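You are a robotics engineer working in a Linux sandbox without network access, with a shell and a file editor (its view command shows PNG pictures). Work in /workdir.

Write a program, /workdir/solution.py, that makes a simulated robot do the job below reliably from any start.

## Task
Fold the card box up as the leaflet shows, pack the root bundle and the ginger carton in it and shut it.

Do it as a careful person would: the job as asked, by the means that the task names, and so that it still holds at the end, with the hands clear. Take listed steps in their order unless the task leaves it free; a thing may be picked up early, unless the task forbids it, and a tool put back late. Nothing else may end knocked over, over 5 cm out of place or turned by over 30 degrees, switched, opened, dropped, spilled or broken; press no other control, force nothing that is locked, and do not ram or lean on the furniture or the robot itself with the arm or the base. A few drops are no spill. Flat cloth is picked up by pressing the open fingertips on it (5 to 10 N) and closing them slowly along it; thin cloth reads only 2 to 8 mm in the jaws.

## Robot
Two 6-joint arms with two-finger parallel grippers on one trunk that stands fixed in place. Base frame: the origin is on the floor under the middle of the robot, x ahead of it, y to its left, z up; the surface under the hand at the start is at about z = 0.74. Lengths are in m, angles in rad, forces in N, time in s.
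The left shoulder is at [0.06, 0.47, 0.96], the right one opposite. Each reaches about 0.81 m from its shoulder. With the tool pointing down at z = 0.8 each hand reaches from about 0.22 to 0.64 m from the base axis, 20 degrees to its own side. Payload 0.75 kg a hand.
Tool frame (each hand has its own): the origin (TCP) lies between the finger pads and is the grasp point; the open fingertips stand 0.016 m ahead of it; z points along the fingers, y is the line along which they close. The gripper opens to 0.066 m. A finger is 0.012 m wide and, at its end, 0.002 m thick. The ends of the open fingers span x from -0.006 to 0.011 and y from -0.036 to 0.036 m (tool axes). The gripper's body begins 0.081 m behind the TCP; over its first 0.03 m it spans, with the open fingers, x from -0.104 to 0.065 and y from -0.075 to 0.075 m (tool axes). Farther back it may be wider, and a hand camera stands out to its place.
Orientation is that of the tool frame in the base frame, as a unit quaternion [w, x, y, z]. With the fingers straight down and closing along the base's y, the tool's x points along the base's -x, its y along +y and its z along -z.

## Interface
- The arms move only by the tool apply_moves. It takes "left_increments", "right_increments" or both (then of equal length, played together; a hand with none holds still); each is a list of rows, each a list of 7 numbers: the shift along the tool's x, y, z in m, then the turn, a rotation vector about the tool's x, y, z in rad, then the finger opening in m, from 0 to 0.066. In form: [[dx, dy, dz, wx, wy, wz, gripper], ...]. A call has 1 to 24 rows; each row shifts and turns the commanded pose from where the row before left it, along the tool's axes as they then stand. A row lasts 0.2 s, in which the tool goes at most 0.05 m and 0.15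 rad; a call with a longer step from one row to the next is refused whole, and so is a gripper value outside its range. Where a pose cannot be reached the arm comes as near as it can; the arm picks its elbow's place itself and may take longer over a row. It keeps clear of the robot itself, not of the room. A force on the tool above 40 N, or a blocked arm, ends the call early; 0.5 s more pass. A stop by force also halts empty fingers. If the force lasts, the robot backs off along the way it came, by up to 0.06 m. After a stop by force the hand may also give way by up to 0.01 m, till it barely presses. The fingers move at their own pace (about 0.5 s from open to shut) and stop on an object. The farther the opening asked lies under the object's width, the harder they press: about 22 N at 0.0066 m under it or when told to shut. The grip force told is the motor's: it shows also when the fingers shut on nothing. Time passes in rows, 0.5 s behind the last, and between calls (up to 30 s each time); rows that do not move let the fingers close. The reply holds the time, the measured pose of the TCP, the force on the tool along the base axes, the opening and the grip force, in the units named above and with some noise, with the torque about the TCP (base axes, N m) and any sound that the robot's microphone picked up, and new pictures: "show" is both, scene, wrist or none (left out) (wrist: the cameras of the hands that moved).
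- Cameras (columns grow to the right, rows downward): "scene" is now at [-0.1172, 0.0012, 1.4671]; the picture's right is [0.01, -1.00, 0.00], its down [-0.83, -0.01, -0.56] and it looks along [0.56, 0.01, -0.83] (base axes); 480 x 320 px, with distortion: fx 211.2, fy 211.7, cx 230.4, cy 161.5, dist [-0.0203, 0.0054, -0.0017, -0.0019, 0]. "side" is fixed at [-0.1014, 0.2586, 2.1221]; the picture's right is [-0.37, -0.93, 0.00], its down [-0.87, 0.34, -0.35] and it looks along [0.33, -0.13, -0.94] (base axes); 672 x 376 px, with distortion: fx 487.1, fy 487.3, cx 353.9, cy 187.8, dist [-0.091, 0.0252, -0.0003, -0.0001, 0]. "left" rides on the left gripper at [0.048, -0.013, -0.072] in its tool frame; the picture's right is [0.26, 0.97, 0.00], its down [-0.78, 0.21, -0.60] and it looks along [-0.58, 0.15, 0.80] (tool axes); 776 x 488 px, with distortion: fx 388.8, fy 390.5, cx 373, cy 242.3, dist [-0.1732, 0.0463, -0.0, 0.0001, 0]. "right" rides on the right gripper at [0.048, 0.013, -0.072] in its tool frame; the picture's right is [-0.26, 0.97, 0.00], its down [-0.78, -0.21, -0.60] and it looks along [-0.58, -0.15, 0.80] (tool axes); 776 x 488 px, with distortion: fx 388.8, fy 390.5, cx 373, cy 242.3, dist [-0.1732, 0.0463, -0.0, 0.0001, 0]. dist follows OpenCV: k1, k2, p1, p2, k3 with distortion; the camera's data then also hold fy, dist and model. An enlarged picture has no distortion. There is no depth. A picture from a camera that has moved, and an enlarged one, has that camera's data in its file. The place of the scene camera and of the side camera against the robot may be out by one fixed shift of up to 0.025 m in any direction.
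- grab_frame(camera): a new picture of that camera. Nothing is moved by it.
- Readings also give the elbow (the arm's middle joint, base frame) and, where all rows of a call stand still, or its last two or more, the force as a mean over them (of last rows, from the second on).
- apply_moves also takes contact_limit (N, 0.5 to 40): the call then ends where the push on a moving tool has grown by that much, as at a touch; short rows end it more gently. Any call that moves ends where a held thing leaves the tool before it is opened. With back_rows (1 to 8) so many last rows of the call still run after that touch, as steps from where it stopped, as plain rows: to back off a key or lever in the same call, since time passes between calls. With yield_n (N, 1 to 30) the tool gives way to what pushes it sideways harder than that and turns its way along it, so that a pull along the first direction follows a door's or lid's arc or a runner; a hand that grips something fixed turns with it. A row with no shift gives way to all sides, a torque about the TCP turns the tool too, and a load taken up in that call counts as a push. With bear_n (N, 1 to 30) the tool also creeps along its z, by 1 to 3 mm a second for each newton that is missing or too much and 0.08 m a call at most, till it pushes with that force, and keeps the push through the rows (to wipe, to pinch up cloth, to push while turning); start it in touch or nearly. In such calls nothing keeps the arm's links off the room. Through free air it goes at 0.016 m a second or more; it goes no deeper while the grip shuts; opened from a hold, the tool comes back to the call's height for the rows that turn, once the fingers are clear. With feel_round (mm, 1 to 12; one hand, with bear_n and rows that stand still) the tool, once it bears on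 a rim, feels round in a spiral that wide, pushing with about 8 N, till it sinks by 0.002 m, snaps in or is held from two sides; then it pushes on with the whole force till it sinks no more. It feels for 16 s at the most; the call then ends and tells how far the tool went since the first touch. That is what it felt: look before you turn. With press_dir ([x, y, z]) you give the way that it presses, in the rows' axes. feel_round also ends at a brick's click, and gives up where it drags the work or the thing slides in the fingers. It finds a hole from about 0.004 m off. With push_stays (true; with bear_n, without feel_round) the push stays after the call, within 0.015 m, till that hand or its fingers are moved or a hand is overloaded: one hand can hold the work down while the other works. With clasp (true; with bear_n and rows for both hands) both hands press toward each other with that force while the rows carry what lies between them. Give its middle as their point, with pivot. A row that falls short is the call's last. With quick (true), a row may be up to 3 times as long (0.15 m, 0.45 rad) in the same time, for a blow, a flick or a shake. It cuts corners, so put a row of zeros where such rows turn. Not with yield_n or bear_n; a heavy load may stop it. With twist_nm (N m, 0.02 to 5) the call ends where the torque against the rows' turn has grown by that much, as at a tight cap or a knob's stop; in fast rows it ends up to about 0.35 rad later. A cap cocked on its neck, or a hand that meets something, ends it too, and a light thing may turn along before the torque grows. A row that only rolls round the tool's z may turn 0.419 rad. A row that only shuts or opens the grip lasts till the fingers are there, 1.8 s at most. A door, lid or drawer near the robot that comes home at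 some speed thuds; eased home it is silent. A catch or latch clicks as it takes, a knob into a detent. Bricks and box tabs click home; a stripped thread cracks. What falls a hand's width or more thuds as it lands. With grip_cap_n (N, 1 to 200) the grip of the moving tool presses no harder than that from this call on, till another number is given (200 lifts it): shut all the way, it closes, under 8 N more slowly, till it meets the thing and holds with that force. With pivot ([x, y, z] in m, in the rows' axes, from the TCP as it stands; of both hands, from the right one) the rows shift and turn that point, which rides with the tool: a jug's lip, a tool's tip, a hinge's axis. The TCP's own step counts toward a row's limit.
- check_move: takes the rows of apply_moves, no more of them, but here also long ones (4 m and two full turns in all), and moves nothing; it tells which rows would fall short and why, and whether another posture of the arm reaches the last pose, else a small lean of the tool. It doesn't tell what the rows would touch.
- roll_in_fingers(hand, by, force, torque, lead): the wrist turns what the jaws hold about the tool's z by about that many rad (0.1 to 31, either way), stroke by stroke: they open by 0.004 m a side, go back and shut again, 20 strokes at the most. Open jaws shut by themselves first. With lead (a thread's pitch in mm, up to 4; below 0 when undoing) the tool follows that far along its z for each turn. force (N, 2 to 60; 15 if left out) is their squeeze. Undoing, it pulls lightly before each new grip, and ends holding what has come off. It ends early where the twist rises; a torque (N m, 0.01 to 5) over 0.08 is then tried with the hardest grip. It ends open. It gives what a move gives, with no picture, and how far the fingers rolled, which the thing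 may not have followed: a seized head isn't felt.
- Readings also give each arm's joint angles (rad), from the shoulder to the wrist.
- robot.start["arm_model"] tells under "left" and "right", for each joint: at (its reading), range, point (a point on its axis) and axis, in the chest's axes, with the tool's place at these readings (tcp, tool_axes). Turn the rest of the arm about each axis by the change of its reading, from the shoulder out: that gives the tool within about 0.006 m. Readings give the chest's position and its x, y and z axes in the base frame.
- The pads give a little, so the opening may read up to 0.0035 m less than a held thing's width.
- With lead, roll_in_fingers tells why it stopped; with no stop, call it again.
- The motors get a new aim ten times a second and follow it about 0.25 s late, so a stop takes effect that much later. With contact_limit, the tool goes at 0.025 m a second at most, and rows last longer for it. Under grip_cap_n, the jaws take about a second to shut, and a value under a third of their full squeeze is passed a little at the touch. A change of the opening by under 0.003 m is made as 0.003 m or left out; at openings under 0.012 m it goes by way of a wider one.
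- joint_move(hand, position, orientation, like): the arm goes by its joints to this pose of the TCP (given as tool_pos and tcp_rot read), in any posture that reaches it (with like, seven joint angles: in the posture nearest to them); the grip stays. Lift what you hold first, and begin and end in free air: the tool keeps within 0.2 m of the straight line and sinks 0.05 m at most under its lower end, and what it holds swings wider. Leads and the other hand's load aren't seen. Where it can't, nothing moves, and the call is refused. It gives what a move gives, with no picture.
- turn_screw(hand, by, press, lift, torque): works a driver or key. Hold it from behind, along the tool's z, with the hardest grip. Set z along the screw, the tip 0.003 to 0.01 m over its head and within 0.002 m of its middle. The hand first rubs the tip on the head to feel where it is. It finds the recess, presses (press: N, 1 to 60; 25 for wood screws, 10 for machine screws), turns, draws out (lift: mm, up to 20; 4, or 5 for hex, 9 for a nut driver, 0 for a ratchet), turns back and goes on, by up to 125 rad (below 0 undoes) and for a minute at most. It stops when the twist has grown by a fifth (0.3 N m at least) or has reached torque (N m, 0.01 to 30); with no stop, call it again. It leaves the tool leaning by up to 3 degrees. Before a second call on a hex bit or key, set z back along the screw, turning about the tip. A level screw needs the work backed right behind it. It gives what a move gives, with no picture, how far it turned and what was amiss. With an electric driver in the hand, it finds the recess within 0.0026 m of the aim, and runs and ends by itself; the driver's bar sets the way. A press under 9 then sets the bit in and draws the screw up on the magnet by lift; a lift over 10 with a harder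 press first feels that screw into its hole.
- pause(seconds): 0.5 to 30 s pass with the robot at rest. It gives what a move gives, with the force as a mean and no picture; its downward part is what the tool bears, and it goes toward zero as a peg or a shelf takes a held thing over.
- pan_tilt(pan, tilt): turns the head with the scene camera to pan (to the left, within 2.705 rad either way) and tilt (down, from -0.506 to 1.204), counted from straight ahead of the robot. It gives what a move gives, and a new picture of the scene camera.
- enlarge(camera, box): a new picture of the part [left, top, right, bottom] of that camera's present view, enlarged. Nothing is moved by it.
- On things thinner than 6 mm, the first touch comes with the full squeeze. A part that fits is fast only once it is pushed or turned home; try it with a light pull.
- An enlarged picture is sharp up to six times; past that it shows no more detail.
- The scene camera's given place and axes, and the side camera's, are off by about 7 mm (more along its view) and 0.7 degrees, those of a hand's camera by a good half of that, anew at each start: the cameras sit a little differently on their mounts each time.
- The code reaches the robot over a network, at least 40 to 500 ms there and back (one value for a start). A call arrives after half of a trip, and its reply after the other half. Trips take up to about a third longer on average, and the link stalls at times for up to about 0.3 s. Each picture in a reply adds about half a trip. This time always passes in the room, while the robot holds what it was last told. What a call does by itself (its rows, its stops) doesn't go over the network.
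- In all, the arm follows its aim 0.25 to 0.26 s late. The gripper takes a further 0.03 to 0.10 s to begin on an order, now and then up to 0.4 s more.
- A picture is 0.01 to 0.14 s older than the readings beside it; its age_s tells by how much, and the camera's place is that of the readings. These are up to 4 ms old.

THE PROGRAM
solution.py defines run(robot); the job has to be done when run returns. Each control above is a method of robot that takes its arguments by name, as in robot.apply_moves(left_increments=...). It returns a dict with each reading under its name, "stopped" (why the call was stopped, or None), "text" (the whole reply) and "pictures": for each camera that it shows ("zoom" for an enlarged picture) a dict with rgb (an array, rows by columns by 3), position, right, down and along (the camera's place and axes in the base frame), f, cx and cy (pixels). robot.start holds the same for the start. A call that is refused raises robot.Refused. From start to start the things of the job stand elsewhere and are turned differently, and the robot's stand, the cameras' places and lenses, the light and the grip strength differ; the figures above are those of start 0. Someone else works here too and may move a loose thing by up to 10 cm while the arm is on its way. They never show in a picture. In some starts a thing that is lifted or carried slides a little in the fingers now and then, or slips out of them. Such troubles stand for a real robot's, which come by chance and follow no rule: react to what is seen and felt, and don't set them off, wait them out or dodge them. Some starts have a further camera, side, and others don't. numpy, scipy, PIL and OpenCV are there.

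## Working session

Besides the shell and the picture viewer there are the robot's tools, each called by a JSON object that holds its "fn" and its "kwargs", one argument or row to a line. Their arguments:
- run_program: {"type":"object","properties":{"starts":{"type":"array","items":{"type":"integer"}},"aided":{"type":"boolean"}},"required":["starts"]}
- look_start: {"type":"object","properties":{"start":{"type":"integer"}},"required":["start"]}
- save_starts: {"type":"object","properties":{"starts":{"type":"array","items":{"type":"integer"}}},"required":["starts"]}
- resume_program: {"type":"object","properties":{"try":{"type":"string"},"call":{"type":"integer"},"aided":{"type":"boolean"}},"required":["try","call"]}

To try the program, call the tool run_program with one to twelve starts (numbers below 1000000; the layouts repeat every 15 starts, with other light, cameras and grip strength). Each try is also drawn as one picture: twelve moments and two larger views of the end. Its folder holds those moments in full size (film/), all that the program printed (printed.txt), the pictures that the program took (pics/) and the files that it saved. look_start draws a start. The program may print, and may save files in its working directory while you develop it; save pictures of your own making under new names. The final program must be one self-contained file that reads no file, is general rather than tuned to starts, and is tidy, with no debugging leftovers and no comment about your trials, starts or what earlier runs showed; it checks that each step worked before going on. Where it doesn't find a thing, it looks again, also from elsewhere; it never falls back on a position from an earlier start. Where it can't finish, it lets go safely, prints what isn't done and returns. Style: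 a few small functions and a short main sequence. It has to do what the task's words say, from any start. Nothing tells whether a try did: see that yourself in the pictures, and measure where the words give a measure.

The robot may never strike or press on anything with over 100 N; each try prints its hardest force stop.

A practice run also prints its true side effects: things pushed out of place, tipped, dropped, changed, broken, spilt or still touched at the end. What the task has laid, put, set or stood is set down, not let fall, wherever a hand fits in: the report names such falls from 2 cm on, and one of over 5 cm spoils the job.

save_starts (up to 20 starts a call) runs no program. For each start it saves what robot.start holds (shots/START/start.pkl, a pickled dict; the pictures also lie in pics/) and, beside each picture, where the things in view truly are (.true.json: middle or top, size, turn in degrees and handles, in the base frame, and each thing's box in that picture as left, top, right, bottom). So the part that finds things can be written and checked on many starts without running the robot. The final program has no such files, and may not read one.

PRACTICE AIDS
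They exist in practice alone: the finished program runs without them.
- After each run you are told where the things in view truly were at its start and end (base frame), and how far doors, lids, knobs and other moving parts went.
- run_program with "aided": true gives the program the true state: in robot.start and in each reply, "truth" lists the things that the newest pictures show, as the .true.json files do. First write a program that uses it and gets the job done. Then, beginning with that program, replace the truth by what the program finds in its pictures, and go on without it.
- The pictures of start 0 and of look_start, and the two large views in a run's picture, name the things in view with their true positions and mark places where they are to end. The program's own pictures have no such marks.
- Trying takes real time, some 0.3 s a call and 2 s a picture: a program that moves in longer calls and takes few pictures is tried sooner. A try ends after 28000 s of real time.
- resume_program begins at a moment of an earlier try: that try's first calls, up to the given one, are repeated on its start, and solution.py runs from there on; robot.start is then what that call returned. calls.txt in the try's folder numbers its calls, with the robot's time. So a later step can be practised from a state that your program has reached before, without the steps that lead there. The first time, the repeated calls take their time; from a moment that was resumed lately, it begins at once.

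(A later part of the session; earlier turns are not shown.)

```bash
cd /workdir/dev; cat c_vis.py d_box.py f_place.py
```

```text
# ---------------------------------------------------------------- cameras

class View:
    """A picture with its camera's pose and lens."""

    def __init__(self, picture, position=None, axes=None):
        self.picture = picture
        self.rgb = picture["rgb"]
        self.position = np.array(picture["position"]) if position is None else position
        self.axes = np.stack([picture[k] for k in ("right", "down", "along")], 1) if axes is None else axes
        self.focal = vec(picture["f"], picture.get("fy", picture["f"]))
        self.centre = vec(picture["cx"], picture["cy"])
        self.dist = np.array(picture.get("dist", np.zeros(5)), float)

    def moved(self, x):
        return View(self.picture, self.position + x[:3], turn(x[3:6]) @ self.axes)

    def project(self, points):
        d = (points - self.position) @ self.axes
        x, y = np.clip(d[..., :2] / np.maximum(d[..., 2:], 1e-3), -2, 2).T
        k1, k2, p1, p2, k3 = self.dist
        r2 = x * x + y * y
        gain = 1 + r2 * (k1 + r2 * (k2 + r2 * k3))
        bent = np.stack([x * gain + 2 * p1 * x * y + p2 * (r2 + 2 * x * x),
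                         y * gain + 2 * p2 * x * y + p1 * (r2 + 2 * y * y)]).T
        return bent * self.focal + self.centre

    def on_plane(self, pixels, z):
        K = np.array([[self.focal[0], 0, self.centre[0]], [0, self.focal[1], self.centre[1]], [0, 0, 1]])
        flat = cv2.undistortPointsIter(np.array(pixels, float).reshape(-1, 1, 2), K, self.dist, None, None,
                                       (cv2.TERM_CRITERIA_COUNT, 30, 0)).reshape(-1, 2)
        rays = np.c_[flat, np.ones(len(flat))] @ self.axes.T
        return self.position + rays * (z - self.position[2]) / rays[:, 2:]

    def card_or_table(self):
        """+1 where the picture shows brown card, -1 where it shows the blue table, else 0."""
        rgb = cv2.GaussianBlur(self.rgb.astype(np.float32), (0, 0), 0.8)
        r, g, b = rgb.transpose(2, 0, 1)
        warm = (r - b) / (r + g + b + 30)
        return ((warm > 0.05) & (r > 1.02 * g) & (r > 45)).astype(np.float32) - ((warm < -0.035) & (b > 45))

    def card_level(self):
        rgb = self.rgb.astype(np.float32)
        return cv2.GaussianBlur(rgb[..., 0] - 0.6 * rgb[..., 2], (0, 0), 0.7)


def sample(image, pixels):
    return ndimage.map_coordinates(image, [pixels[..., 1], pixels[..., 0]], order=1)


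# ---------------------------------------------------------------- the flat blank

HALF_OUTLINE = [
    (0, -178.3), (24, -178.3), (26, -181.4), (58, -181.4), (60, -178.3), (71.1, -178.3), (74.1, -131.3),
    (74.1, -126.2), (78, -126.2), (78, -82), (76.5, -74.4), (80.1, -74.4), (80.1, -134), (113, -134), (123, -114),
    (123, -74.4), (124.6, -74.4), (124.6, 74.4), (122.8, 74.4), (122.8, 108.7), (112.8, 128.8), (79.8, 128.8),
    (79.8, 74.4), (76.7, 74.4), (76.7, 125.8), (73.2, 125.8), (73.2, 131.5), (80, 133), (88, 138), (96, 147),
    (104, 159), (112.3, 175), (112.3, 245.7), (73.2, 260.9), (73.2, 268.5), (67.3, 268.5), (55.8, 307.5), (0, 307.5)]
OUTLINE = np.array(HALF_OUTLINE + [(-x, y) for x, y in HALF_OUTLINE[-2:0:-1]]) / 1000
SLOTS = [np.array([(s * 24, -72.6), (s * 24, -68.2), (s * 60, -68.2), (s * 60, -72.6)][::s]) / 1000 for s in (1, -1)]


def edge_points(polygons, step=0.004):
    """Points along the edges of flat polygons, and the outward normals there."""
    points, normals = [], []
    for polygon in polygons:
        for a, b in zip(polygon, np.roll(polygon, -1, 0)):
            length = np.linalg.norm(b - a)
            if length >= 0.008:
                d = (b - a) / length
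                for t in np.linspace(0.002, length - 0.002, int((length - 0.004) / step) + 2)[1:-1]:
                    points.append([*(a + d * t), 0.0])
                    normals.append([d[1], -d[0], 0.0])
    return np.array(points), np.array(normals)


EDGE, EDGE_NORMAL = edge_points([OUTLINE] + SLOTS)
EDGE_IS_OUTER = np.array([cv2.pointPolygonTest(np.float32(OUTLINE * 1000), tuple(p[:2] * 1000), True) < -6
                          for p in EDGE + EDGE_NORMAL * 0.01])


def placed(pose, points, z=TABLE):
    """Points of the box's own frame in the base frame, for a box pose (x, y, yaw)."""
    return np.asarray(points) @ about(2, pose[2]).T + vec(pose[0], pose[1], z)


def find_blank(view):
    """Search the whole table for the flat blank; returns its pose and how well it matches."""
    cell = 0.004
    xs, ys = np.arange(-0.25, 1.15, cell), np.arange(-0.9, 0.9, cell)
    grid = np.stack(np.broadcast_arrays(xs[:, None], ys[None], TABLE + CARD), -1)
    top = sample(view.card_or_table(), view.project(grid)) * ((xs > 0.08) & (xs < 0.85))[:, None]
    best, half = (-1, None), 85
    for yaw in np.radians(np.arange(-180, 180, 3)):
        shape = np.zeros((2 * half + 1,) * 2, np.uint8)
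        corners = (OUTLINE @ about(2, yaw)[:2, :2].T / cell + half)[:, ::-1]
        cv2.fillPoly(shape, [np.int32(np.round(corners * 8))], 1, shift=3)
        template = 2.0 * shape - cv2.dilate(shape, np.ones((9, 9))) - 0.7 * cv2.erode(shape, np.ones((9, 9)))
        score = cv2.matchTemplate(np.float32(top), np.float32(template), cv2.TM_CCORR) / np.abs(template).sum()
        i, j = np.unravel_index(score.argmax(), score.shape)
        if score[i, j] > best[0]:
            best = score[i, j], vec(xs[i + half], ys[j + half], yaw)
    return best[1], best[0]


def nearest_edges(level, usable, pixels, outward, reach):
    """Where the card's level drops most steeply along each outward line, and whether that is a clear edge."""
    steps = np.arange(-reach - 1, reach + 1.01, 0.5)
    lines = pixels[:, None] + outward[:, None] * steps[:, None]
    profile = sample(level, lines)
    drop = profile[:, :-2] - profile[:, 2:]
    k, i = np.clip(drop.argmax(1), 1, drop.shape[1] - 2), np.arange(len(pixels))
    a, b, c = drop[i, k - 1], drop[i, k], drop[i, k + 1]
    offset = steps[k + 1] + 0.5 * np.clip(0.5 * (a - c) / np.minimum(a - 2 * b + c, -1e-6), -1, 1)
    return pixels + outward * offset[:, None], (b > 7) & (sample(usable, lines).min(1) > 0.99)


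def fit_outline(view, projector, x, spread, usable, coarse=True):
    """Fit parameters x, by which projector(x, points) draws the flat blank, to its outline in a picture."""
    start, colours, level = x.copy(), view.card_or_table() * usable, view.card_level()
    rim, out = EDGE[EDGE_IS_OUTER][::2], EDGE_NORMAL[EDGE_IS_OUTER][::2]
    scale = view.focal[0] / np.linalg.norm(view.position - vec(0.4, 0, TABLE))
    for width in (0.012, 0.005) if coarse else ():
        blurred = cv2.GaussianBlur(colours, (0, 0), min(max(width * scale * 0.7, 1), 1000 * width))
        probes, sign = np.r_[rim - out * width, rim + out * width], np.repeat([1, -1], len(rim))
        x = least_squares(lambda x: np.r_[1 - sample(blurred, projector(x, probes)) * sign, (x - start) / spread],
                          x, x_scale=spread, max_nfev=30).x
    for reach in (8, 4, 2.5):
        pixels = projector(x, EDGE)
        along = unit(projector(x, EDGE + np.cross(EDGE_NORMAL, UP) * 0.001) - pixels + 1e-9)
        outward = np.c_[along[:, 1], -along[:, 0]]
        outward *= np.sign(((projector(x, EDGE + EDGE_NORMAL * 0.001) - pixels) * outward).sum(1))[:, None]
        found, good = nearest_edges(level, usable, pixels, outward, reach)
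        good &= EDGE_IS_OUTER | (reach < 5)
        fit = least_squares(lambda x: np.r_[((projector(x, EDGE[good]) - found[good]) * outward[good]).sum(1),
                                            0.3 * (x - start) / spread],
                            x, loss="cauchy", f_scale=reach / 4, x_scale=spread)
        x = fit.x
    return x, int((np.abs(fit.fun[:-len(x)]) < 0.8).sum()), fit.jac


def not_fingers(view):
    """Mask of a hand camera's picture without the dark fingers."""
    dark = np.uint8(cv2.GaussianBlur(view.rgb, (0, 0), 1.5).max(2) < 55)
    return 1 - np.float32(cv2.dilate(cv2.morphologyEx(dark, cv2.MORPH_OPEN, np.ones((11, 11))), np.ones((9, 9))))


def locate_camera(view, pose, usable, search=0.0):
    """Find a camera's true pose from the blank that it sees."""
    def projector(x, points):
        return view.moved(x).project(placed(pose, points, TABLE + CARD))

    x = np.zeros(6)
    if search:
        blurred = cv2.GaussianBlur(view.card_or_table() * usable, (0, 0), 12)
        rim, out = EDGE[EDGE_IS_OUTER][::2], EDGE_NORMAL[EDGE_IS_OUTER][::2]
        probes, sign = np.r_[rim - out * 0.012, rim + out * 0.012], np.repeat([1, -1], len(rim))
        swings = np.arange(-search, search + 0.01, 0.03)
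        guesses = [np.r_[0, 0, 0, view.axes @ vec(a, b, c)] for a in swings for b in swings for c in (-0.06, 0, 0.06)]
        x = max(guesses, key=lambda x: sample(blurred, projector(x, probes)) @ sign)
    x, count, weight = fit_outline(view, projector, x, np.repeat([0.02, 0.1], 3), usable)
    return view.moved(x), count, np.linalg.cholesky(weight.T @ weight).T


# ---------------------------------------------------------------- calibration

ERROR_SPREAD = np.r_[np.radians([1.0, 1.0, 1.0, 2.0, 2.0, 3.0]), [0.006] * 3, [0.005] * 3, np.radians([0.5] * 5)]


def camera_mount(hand):
    """A hand camera's nominal place and axes in the tool frame."""
    s = SIDE[hand]
    right = unit(vec(0.2559 * s, 0.9667, 0))
    along = unit(vec(-0.597 * right[1], 0.597 * right[0], 0.8024))
    return vec(0.0482, -0.0129 * s, -0.072), np.stack([right, np.cross(along, right), along], 1)


def camera_pose(hand, q, errors):
    p, R = true_tcp(hand, q, errors)
    place, axes = camera_mount(hand)
    return p + R @ (place + errors[9:12]), R @ turn(errors[12:15]) @ axes


def hand_view(rig, hand):
    """A new picture of a hand's camera with its calibrated pose, and the joint readings that belong to it."""
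    view = View(rig.call("grab_frame", camera=hand)["pictures"][hand])
    place, axes = camera_mount(hand)
    R = Rotation.from_matrix(view.axes @ axes.T).as_matrix()
    q = inverse(hand, view.position - R @ place, R, rig[hand].q)
    q = rig[hand].q if q is None else q
    return View(view.picture, *camera_pose(hand, q, rig[hand].errors)), q


def solve_errors(rig, sights, pose):
    """Fit both arms' errors and the blank's pose to the camera poses found from the blank."""
    spread = np.r_[0.03, 0.03, 0.05, ERROR_SPREAD, ERROR_SPREAD]

    def misfit(x):
        errors, yaw = dict(zip(HANDS, x[3:].reshape(2, -1))), about(2, x[2])
        out = [np.r_[x[:3] - pose, x[3:]] / spread]
        for hand, q, position, axes, weight in sights:
            p, R = camera_pose(hand, q, errors[hand])
            out.append(weight @ np.r_[yaw.T @ (p - vec(x[0], x[1], 0)) - position, rotvec(yaw.T @ R @ axes.T)])
        return np.concatenate(out)

    fit = least_squares(misfit, np.r_[pose, rig["left"].errors, rig["right"].errors], x_scale=spread, loss="soft_l1",
                        f_scale=2.0, max_nfev=15)
    rig["left"].errors, rig["right"].errors = fit.x[3:].reshape(2, -1)
    return fit.x[:3], np.abs(fit.fun[len(spread):]).reshape(-1, 6).max(1)


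def sight(rig, hand, pose):
    """One calibration picture: joint readings, and the camera's pose in the blank's frame with its weight."""
    view, q = hand_view(rig, hand)
    view, count, weight = locate_camera(view, pose, not_fingers(view), search=0.12)
    if count < 90:
        return None
    back = about(2, -pose[2])
    rotate = np.kron(np.eye(2), back)
    cover = rotate @ np.linalg.inv(weight.T @ weight) @ rotate.T * 0.25 + np.diag(np.repeat([3e-4, 1e-3], 3) ** 2)
    return (hand, q, back @ (view.position - vec(pose[0], pose[1], 0)), back @ view.axes,
            np.linalg.cholesky(np.linalg.inv(cover)).T)


def park(rig, hand):
    place = vec(0.27, 0.5 * SIDE[hand], 1.02)
    if np.linalg.norm(rig[hand].pose()[0] - place) > 0.03:
        rig.travel(hand, place, attitude(0, 0, 0))


def look_pose(arm, target, heading, tilt, roll, distance):
    """A hand pose from which its camera looks at a target past the open fingers."""
    R = attitude(heading, tilt, roll)
    place, axes = camera_mount(arm.hand)
    return target - R @ axes @ unit(vec(0, -0.15, 1)) * distance + R @ (vec(0, 0, TIP) - place), R


CALIBRATION_LOOKS = [(50, 5, 0), (55, 5, 90), (60, 30, 160), (95, 40, 90), (10, 35, 100), (10, 30, -80), (60, 0, -100),
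                     (100, 25, -60)]


def calibrate(rig, pose):
    sights = []
    for hand in HANDS:
        s, arm = SIDE[hand], rig[hand]
        target = placed(pose, vec(0, 0.04, 0))
        target[:2] = np.clip(target[:2], [0.36, -0.1], [0.45, 0.1])
        for heading, tilt, roll in CALIBRATION_LOOKS:
            tip, R = look_pose(arm, target, -s * heading, tilt, s * roll, 0.27)
            tip[:] = np.clip(tip[0], 0.27, 0.45), tip[1], max(tip[2], 0.86)
            for _ in range(20):
                q = arm.joints(tip, R)
                if in_range(q, 0.1) and q[2] > 0.7:
                    break
                tip[1] += s * 0.015
            else:
                continue
            rig.jump(hand, tip, R)
            seen = sight(rig, hand, pose)
            if seen:
                sights.append(seen)
                pose, misses = solve_errors(rig, sights, pose)
        park(rig, hand)
    print("calibration", len(sights), np.round(misses, 1))
    view = View(rig.call("grab_frame", camera="scene")["pictures"]["scene"])
    view = locate_camera(view, pose, np.ones(view.rgb.shape[:2], np.float32), search=0.03)[0]
    rig.scene = view.position, view.axes
    return pose


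# ---------------------------------------------------------------- the folding box

def both_ways(half):
    return half + [(-x, y) for x, y in half[::-1]]


def mirrored(panels):
    """The panels of the +X half together with their mirror images."""
    result = {}
    for s, sign in ((1, "+"), (-1, "-")):
        for name, (parent, (x, y), (dx, dy), corners) in panels.items():
            result[name + sign] = (parent + sign * (parent in panels), (s * x, y), (s * dx, dy),
                                   [(s * x, y) for x, y in corners[::s]])
    return result


# name: parent, a point of the crease, the way from the crease into the panel, outline (mm, in the flat blank)
PANELS = {
    "base": (None, None, None, both_ways([(76.6, -76.7), (76.6, 76.7)])),
    "front": ("base", (0, -76.7), (0, -1), both_ways([(78, -124.7), (78, -82), (76.6, -76.7)])),
    "top": ("front", (0, -124.7), (0, -1), both_ways([(74.1, -131.3), (74.1, -124.7)])),
    "inner": ("top", (0, -131.3), (0, -1), both_ways([(24, -178.3), (26, -181.4), (58, -181.4), (60, -178.3),
                                                     (71.1, -178.3), (74.1, -131.3)])),
    "back": ("base", (0, 76.7), (0, 1), both_ways([(76.7, 76.7), (76.7, 124.7)])),
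    "lid": ("back", (0, 124.7), (0, 1), both_ways([(72, 124.7), (72, 267.8)])),
    "flap": ("lid", (0, 267.8), (0, 1), both_ways([(67.3, 267.8), (55.8, 307.5)])),
    **mirrored({
        "side": ("base", (76.6, 0), (1, 0), [(76.6, -73.2), (124.6, -73.2), (124.6, 73.2), (76.6, 73.2)]),
        "front ear": ("side", (100, -73.2), (0, -1), [(80.1, -134), (113, -134), (123, -114), (123, -73.2), (80.1, -73.2)]),
        "back ear": ("side", (100, 73.2), (0, 1), [(79.8, 73.2), (122.8, 73.2), (122.8, 108.7), (112.8, 128.8), (79.8, 128.8)]),
        "wing": ("lid", (72, 210), (1, 0), [(72, 131.5), (80, 133), (88, 138), (96, 147), (104, 159), (112.3, 175),
                                            (112.3, 245.7), (72, 260.9)])})}


class Box:
    """The box's pose on the table and the angles of its creases (degrees)."""

    def __init__(self, pose, angles=None):
        self.pose = np.array(pose, float)
        self.angles = dict(angles or dict.fromkeys(PANELS, 0.0))

    def bent(self, angles):
        return Box(self.pose, {**self.angles, **angles})

    def frame(self, panel):
        """Rotation and shift that take a panel from the flat blank to where it is."""
        parent, crease, out, _ = PANELS[panel]
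        if parent is None:
            return about(2, self.pose[2]), vec(self.pose[0], self.pose[1], TABLE + CARD / 2)
        R, p = self.frame(parent)
        fold, crease = turn(vec(out[1], -out[0], 0) * np.radians(self.angles[panel])), vec(*crease, 0) / 1000
        return R @ fold, p + R @ (crease - fold @ crease)

    def at(self, x, y, z=0.0, panel="base"):
        """A point of a panel, given in mm in the flat blank, with z counted from the middle of the card."""
        R, p = self.frame(panel)
        return R @ vec(x, y, z) / 1000 + p

    def crease(self, panel):
        """A point of a panel's crease, the parent's outward direction and normal, and the crease's axis."""
        parent, point, out, _ = PANELS[panel]
        R = self.frame(parent)[0]
        out = R @ vec(*out, 0)
        return self.at(*point, 0, parent), out, R[:, 2], np.cross(out, R[:, 2])


# ---------------------------------------------------------------- bringing the blank to the work place

WORK_POSE = vec(0.36, -0.01, -np.pi / 2)
DRAG_SPOTS = [vec(s * x, y, 0) / 1000 for s in (1, -1) for x, y in
              ((50, -155), (100, -105), (105, -45), (105, 45), (100, 100), (95, 210), (40, 285), (40, 0), (40, 190))]
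HAND_CORNERS = np.array([(x, s * y, -d) for s in (1, -1) for x, y, d in (
    (22, 75, 88), (-22, 75, 88), (72, 34, 82), (72, 34, 127), (-112, 30, 108), (-112, 30, 160))]) / 1000


def scene_view(rig):
    view = View(rig.call("grab_frame", camera="scene")["pictures"]["scene"])
    return View(view.picture, *rig.scene)


def fit_blank(view, pose, usable=None):
    usable = np.ones(view.rgb.shape[:2], np.float32) if usable is None else usable
    return fit_outline(view, lambda x, points: view.project(placed(x, points, TABLE + CARD)), pose,
                       vec(0.02, 0.02, 0.1), usable)[:2]


def look_for_blank(rig):
    for hand in HANDS:
        park(rig, hand)
    view = scene_view(rig)
    return fit_blank(view, find_blank(view)[0])[0]


def low_corner(R):
    """How far the lowest corner of the closed fingertips lies under their middle."""
    return np.abs(R[2]) @ vec(0.007, 0.002, 0.0018)


def reach_of(hand, point):
    return np.linalg.norm((point - shoulder(hand))[..., :2], axis=-1)


def poking(hand, point):
    """Tool axes for a fingertip at a point: upright close by, leaning out where the arm would be stretched."""
    x, y, _ = point - shoulder(hand)
    return attitude(np.degrees(np.arctan2(y, x)), np.clip((np.hypot(x, y) - 0.45) * 270, 0, 30), 0)


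def room_for(tip, R):
    """Whether a hand keeps clear of the robot's own stand and of the far left, where the leaflet is."""
    x, y, z = (tip + HAND_CORNERS @ R.T).T
    return not np.any((x < 0.186) & (z < 0.845) | (y > 0.12) & (x > 0.55 - 0.17 * y))


def drag_tracks(pose, goal):
    """Tracks for a fingertip of each hand that take the blank as far towards a pose as they can.
    Where no two can be found, or it needs no turning, one fingertip draws it nearer."""
    options = []
    for part, turning in ((1.05, 1), (0.7, 1), (0.45, 1), (0.25, 1), (1.1, 0), (0.6, 0)):
        change = part * vec(*(goal - pose)[:2], turning * wrap(goal[2] - pose[2]))
        steps = int(np.linalg.norm(change * [1, 1, 0.25]) / 0.01) + 2
        tracks = np.stack([placed(pose + change * t, DRAG_SPOTS, TABLE + CARD) for t in np.linspace(0, 1, steps)], 1)
        usable = {hand: [(t, reach_of(hand, t).max()) for t in tracks if 0.3 < reach_of(hand, t).min()
                         and reach_of(hand, t).max() < 0.58 and all(room_for(p, poking(hand, p)) for p in t)]
                  for hand in HANDS}
        if not turning:
            bonus = 2 if abs(wrap(goal[2] - pose[2])) < 0.07 else -2
            options += [(bonus + part - far, {hand: t}) for hand in HANDS for t, far in usable[hand]]
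        for (left, far), (right, farther) in itertools.product(*usable.values()) if turning else ():
            apart = np.linalg.norm(left[0] - right[0])
            if apart > 0.24 and (left - right)[:, 1].min() > 0.14:
                options.append((part + apart - far - farther, {"left": left, "right": right}))
    if not options:
        raise Failed("the blank is out of reach")
    return max(options, key=lambda option: option[0])[1]


def drag(rig, tracks):
    """Press the closed fingertips on the card and draw it along the table."""
    paths = {}
    for hand, track in tracks.items():
        poses = [(p, poking(hand, p)) for p in [track[0]] * 2 + list(track)]
        paths[hand] = [(p + UP * low_corner(R), R, 0.0, -UP * 5) for p, R in poses]
        come_down(rig, hand, paths[hand][0][0] + UP * 0.005, paths[hand][0][1], 0.0)
    rig.follow(paths)
    rig.follow({hand: rig[hand].line(rig[hand].aim[0] + UP * 0.08) for hand in tracks})


def place_blank(rig, pose):
    for _ in range(10):
        if np.linalg.norm((WORK_POSE - pose)[:2]) < 0.012 and abs(wrap(WORK_POSE[2] - pose[2])) < 0.07:
            return pose
        tracks = drag_tracks(pose, WORK_POSE)
        print("drag", {h: np.round(t[[0, -1], :2], 3).tolist() for h, t in tracks.items()})
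        drag(rig, tracks)
        pose = look_for_blank(rig)
        print("blank at", pose)
    raise Failed("the blank could not be brought to the work place")
```

```bash
cd /workdir/dev; cat g_fold.py h_front.py h_items.py
```

```text
# ---------------------------------------------------------------- folding moves

HAND_AT = {"+": "right", "-": "left"}
SIGN = {"+": 1, "-": -1}
TIP_BEYOND = 0.0018         # from the point that the arm aims to the very end of a finger


def other(hand):
    return HANDS[1 - HANDS.index(hand)]


def across(box, hand, tilt, roll=0):
    """Tool axes of a hand that points across the box from its own side; with roll 90 its camera faces the lid."""
    return attitude(np.degrees(box.pose[2]) + 90 - 90 * SIDE[hand], tilt, roll * SIDE[hand])


def fan(out, up, angle):
    """Along a panel that is folded by an angle, and the normal of its inner face."""
    c, s = np.cos(np.radians(angle)), np.sin(np.radians(angle))
    return c * out + s * up, c * up - s * out


def by_finger(end, R, way, opening):
    """The aim that puts the end of one finger at a point; that finger lies this way from the other."""
    return end - R[:, 2] * TIP_BEYOND - R[:, 1] * np.sign(R[:, 1] @ way) * opening / 2


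def come_down(rig, hand, tip, R, grip, height=0.09):
    """Come over a place, set the fingers and sink to it."""
    rig.travel(hand, vec(tip[0], tip[1], max(TABLE + height, tip[2] + 0.02)), R, grip)
    rig.move(hand, tip, grip=grip, step=0.015)


def go_up(rig, hand, height=0.09):
    tip = rig[hand].aim[0]
    rig.move(hand, vec(tip[0], tip[1], max(tip[2], TABLE + height)), step=0.015)


def step_back(rig, hand):
    """Take a hand up and out to its own side."""
    go_up(rig, hand, 0.1)
    rig.move(hand, vec(0.34, 0.24 * SIDE[hand], TABLE + 0.15), step=0.04)


def wait(rig, seconds):
    while seconds > 0:
        rig.call("pause", seconds=float(np.clip(seconds, 0.5, 30)))
        seconds -= 30


def press_on(rig, hand, point, R, force=12):
    """Hold the card down with the closed fingertips."""
    point = point + UP * low_corner(R)
    come_down(rig, hand, point + UP * 0.005, R, 0.0)
    rig.move(hand, point, push=-UP * force, rows=3)


def nip_up(rig, hand, box, panel, along, width, R, stages=((12, 12), (18, 8), (26, 0)), cap=10):
    """Open a gap under a flat flap: one finger stands on its neighbour, the other nips its edge and lifts it."""
    point, out, up, axis = box.crease(panel)
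    point = point + axis * along
    inner = point + out * (width - 0.0625) + up * CARD / 2

    def pose(angle, opening=None):
        reach = point + fan(out, up, angle)[0] * width - fan(out, up, angle)[1] * CARD / 2 - inner
        tilt = turn(axis * np.arctan2(reach @ up, reach @ out))
        return inner + tilt @ (out * (opening or np.linalg.norm(reach)) / 2 + up * low_corner(R)), tilt @ R

    tip, tilted = pose(0.4, OPEN)
    come_down(rig, hand, tip + up * 0.006, tilted, OPEN)
    rig.move(hand, tip, push=-up * 12, rows=4)
    rig.follow({hand: [(*pose(0.4), 0.046, -up * 12)] * 4}, grip_cap_n=cap)
    note(rig, "nipped", hand, box)
    angle = 0
    for goal, seconds in stages:
        rig.follow({hand: [(*pose(a), 0.046, -up * 12) for a in np.arange(angle + 2, goal + 1, 2)]})
        note(rig, "raised", hand, box)
        if rig[hand].width < 0.055:
            break
        angle = goal
        wait(rig, seconds)
    rig.follow({hand: [(*pose(angle, OPEN), OPEN, -up * 3)] * 3}, grip_cap_n=200)
    rig.move(hand, rig[hand].aim[0] + up * 0.02 + out * 0.005, R)
    go_up(rig, hand)
    note(rig, "free")
    return angle


def scoop_over(rig, hand, box, panel, along, width, heading, angle, seconds):
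    """Slip the lower finger under a flap, fold the flap over and keep it there for a while."""
    point, out, up, axis = box.crease(panel)
    point = point + axis * along

    def pose(angle, radius, force=0):
        radial, normal = fan(out, up, angle)
        R = facing(box, heading, np.interp(angle, [30, 120], [55, 48]), 90 * SIDE[hand])
        end = point + radial * radius - normal * (CARD / 2 + 0.002 * (angle > 130))
        return low_finger(end, R), R, OPEN, normal * force

    tip, R = pose(0, width + 0.004)[:2]
    come_down(rig, hand, tip + up * 0.005, R, OPEN)
    rig.move(hand, tip, push=-up * 4, rows=4)
    note(rig, "touch", hand, box)
    tip[2] = rig[hand].pose()[0][2]
    rig.follow({hand: [(tip + up * rise - out * way, R, OPEN, np.zeros(3)) for way, rise in
                       ((0, 0), (0.002, 0.0008), (0.004, 0.0014), (0.007, 0.002), (0.01, 0.003), (0.012, 0.005))]})
    note(rig, "under", hand, box)
    rig.follow({hand: [pose(a, width - min(0.008 + a / 6000, 0.014), 2 + a / 40)
                       for a in np.linspace(12, angle, int(angle / 6))]})
    note(rig, "sweep", hand, box)
    wait(rig, seconds)
    rig.follow({hand: [pose(a, width - 0.012) for a in np.linspace(angle, 60, 9)[1:]]})
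    go_up(rig, hand, 0.11)
    note(rig, "free")


def fold_ear(rig, hand, box, ear, angle=152):
    """Pinch an ear from above, turn it about its crease well past square, and bring it back."""
    s, end, axes = SIGN[ear[-1]], (1 if ear.startswith("back") else -1), box.frame("base")[0]
    point, out, inward = box.at(s * 77.6, end * 73.2, 34), axes[:, 1] * end, axes[:, 0] * -s

    def pose(angle, opening=0.0):
        radial = fan(out, inward, angle)[0]
        return point + radial * 0.036, attitude(np.degrees(np.arctan2(radial[1], radial[0])), 14, 0), opening, np.zeros(3)

    come_down(rig, hand, *pose(-12, 0.03)[:3], height=0.075)
    rig.set_grip(hand, 0.0, rows=2)
    note(rig, "pinched", hand, box)
    for a, b in ((-12, 45), (45, 100), (100, angle), (angle, 84)):
        rig.follow({hand: [pose(t) for t in np.linspace(a, b, 9)[1:]]})
        note(rig, "ear %d" % b, hand, box)
    rig.set_grip(hand, 0.024)
    go_up(rig, hand, 0.075)
    note(rig, "free")


# ---------------------------------------------------------------- carrying

def facing(box, degrees, tilt, roll=0):
    """Tool axes of a hand that points so many degrees to the left of the way from the front wall to the lid."""
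    return attitude(np.degrees(box.pose[2]) + 90 + degrees, tilt, roll)


class Hold:
    """A hand that pinches a wall of the box."""

    def __init__(self, rig, hand, box, point, R, thickness):
        self.rig, self.hand, self.box, self.pitch = rig, hand, box, 0.0
        come_down(rig, hand, point, R, 0.034)
        rig.set_grip(hand, 0.0, rows=3)
        note(rig, "pinched", hand, box)
        axes, origin = box.frame("base")
        self.point, self.R = axes.T @ (point - origin), axes.T @ R

    def carry(self, pose=None, pitch=0.0):
        """Slide the box to a pose, and tip it over its front edge (or, below 0, its back edge) by so many degrees."""
        start, arm = np.r_[self.box.pose, self.pitch], self.rig[self.hand]
        change = np.r_[self.box.pose if pose is None else pose, pitch] - start
        change[2] = wrap(change[2])
        path = []
        for t in np.linspace(0, 1, int(np.linalg.norm(change / [0.012, 0.012, 0.06, 2])) + 3)[1:]:
            x, y, yaw, pitch = start + change * t
            z = 0.0767 * abs(np.sin(np.radians(pitch)))
            axes = about(2, yaw) @ about(0, np.radians(pitch))
            path.append((vec(x, y, TABLE + CARD / 2 + z) + axes @ self.point, axes @ self.R, 0.0, np.zeros(3)))
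        self.rig.follow({self.hand: path})
        self.box.pose, self.pitch = (start + change)[:3], (start + change)[3]
        note(self.rig, "carried", self.hand, self.box)

    def let_go(self):
        self.rig.set_grip(self.hand, 0.03)
        go_up(self.rig, self.hand)


def low_finger(end, R, opening=OPEN):
    """The aim that puts the end of the lower finger at a point, but not into the table."""
    return by_finger(vec(end[0], end[1], max(end[2], TABLE + 0.002 * abs(R[2, 1]))), R, -UP, opening)


def front_bent(box, front, over):
    """The box with its front wall raised, and the inner wall bent over from it by so many degrees."""
    top = np.interp(over, [0, 20, 100, 180], [0, 11, 85, 90])
    return box.bent({"front": front, "top": top, "inner": over - top})


def raise_front(rig, hand, box):
    """With the lower finger, stand the front wall up and bend the inner wall over till it lies level."""
    path = []
    for t in np.linspace(0, 4, 33):
        front, over, spot, tilt, opening, force = (np.interp(t, range(5), values) for values in (
            [0, 45, 88, 89, 83], [0, 15, 22, 60, 92], [-168, -164, -163, -160, -156], [48, 46, 44, 40, 35],
            [0.032, 0.032, 0.032, 0.026, 0.016], [1, 1, 1, 3, 5]))
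        bent, R = front_bent(box, front, over), facing(box, 0, tilt, 90 * SIDE[hand])
        path.append((low_finger(bent.at(0, spot, -1.5, "inner"), R, opening), R, opening,
                     bent.frame("inner")[0][:, 2] * force))
    for part in np.array_split(np.arange(len(path)), 4):
        rig.follow({hand: [path[i] for i in part]})
        note(rig, "front", hand, box)


def roll_over(rig, hand, box):
    """Fold the inner wall down with the far finger, while the near one backs the front wall."""
    R, ahead = facing(box, 0, 0, 90 * SIDE[hand]), box.frame("base")[0][:, 1]
    path = []
    for over in np.r_[[92] * 6, np.linspace(92, 172, 16)]:
        bent = front_bent(box, np.interp(over, [92, 130, 160], [83, 86, 90]), over)
        end = bent.at(0, np.interp(over, [92, 172], [-169, -161]), -1.5, "inner")
        back = bent.at(0, -76.7 - (end[2] - TABLE) * 1000, -1.5 - np.interp(over, [135, 155], [9, 0]), "front")
        opening = min((end - back) @ ahead, 0.016 + 0.006 * len(path))
        path.append((by_finger(end, R, ahead, opening), R, opening, -UP * np.interp(over, [92, 105, 135, 165], [4, 6, 5, 0])))
    path = rig[hand].line(*path[0], rows=8) + path[1:]
    rig.follow({hand: path[:-9]})
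    for first in (-9, -6, -3):
        note(rig, "roll", hand, box)
        if rig[hand].pose()[0][2] > path[first - 1][0][2] + 0.008:
            raise Failed("the inner wall does not go down")
        with contextlib.suppress(Slipped):
            rig.follow({hand: path[first:][:3]})
    note(rig, "roll", hand, box)
    rig.set_grip(hand, 0.0, rows=4)
    note(rig, "squeezed", hand, box)


# ---------------------------------------------------------------- the two items

def grasp_axes(arm, point, yaw):
    """Upright tool axes with the jaws across an item, turned so that the wrist is farthest from its limits."""
    options = [attitude(np.degrees(yaw) + flip, 0, 0) for flip in (0, 180)]
    return min(options, key=lambda R: abs((lambda q: 9 if q is None else q[5])(arm.joints(point, R))))


def pick(rig, hand, item, height=0.010):
    point = vec(item[0], item[1], TABLE + height)
    come_down(rig, hand, point, grasp_axes(rig[hand], point, item[2]), OPEN)
    rig.set_grip(hand, 0.0, rows=2)
    note(rig, "picked w %.3f" % rig[hand].width)
    go_up(rig, hand, 0.07)


def put(rig, hand, item, height=0.010):
    point = vec(item[0], item[1], TABLE + height)
    come_down(rig, hand, point, grasp_axes(rig[hand], point, item[2]), 0.0)
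    rig.set_grip(hand, OPEN)
    go_up(rig, hand)
```

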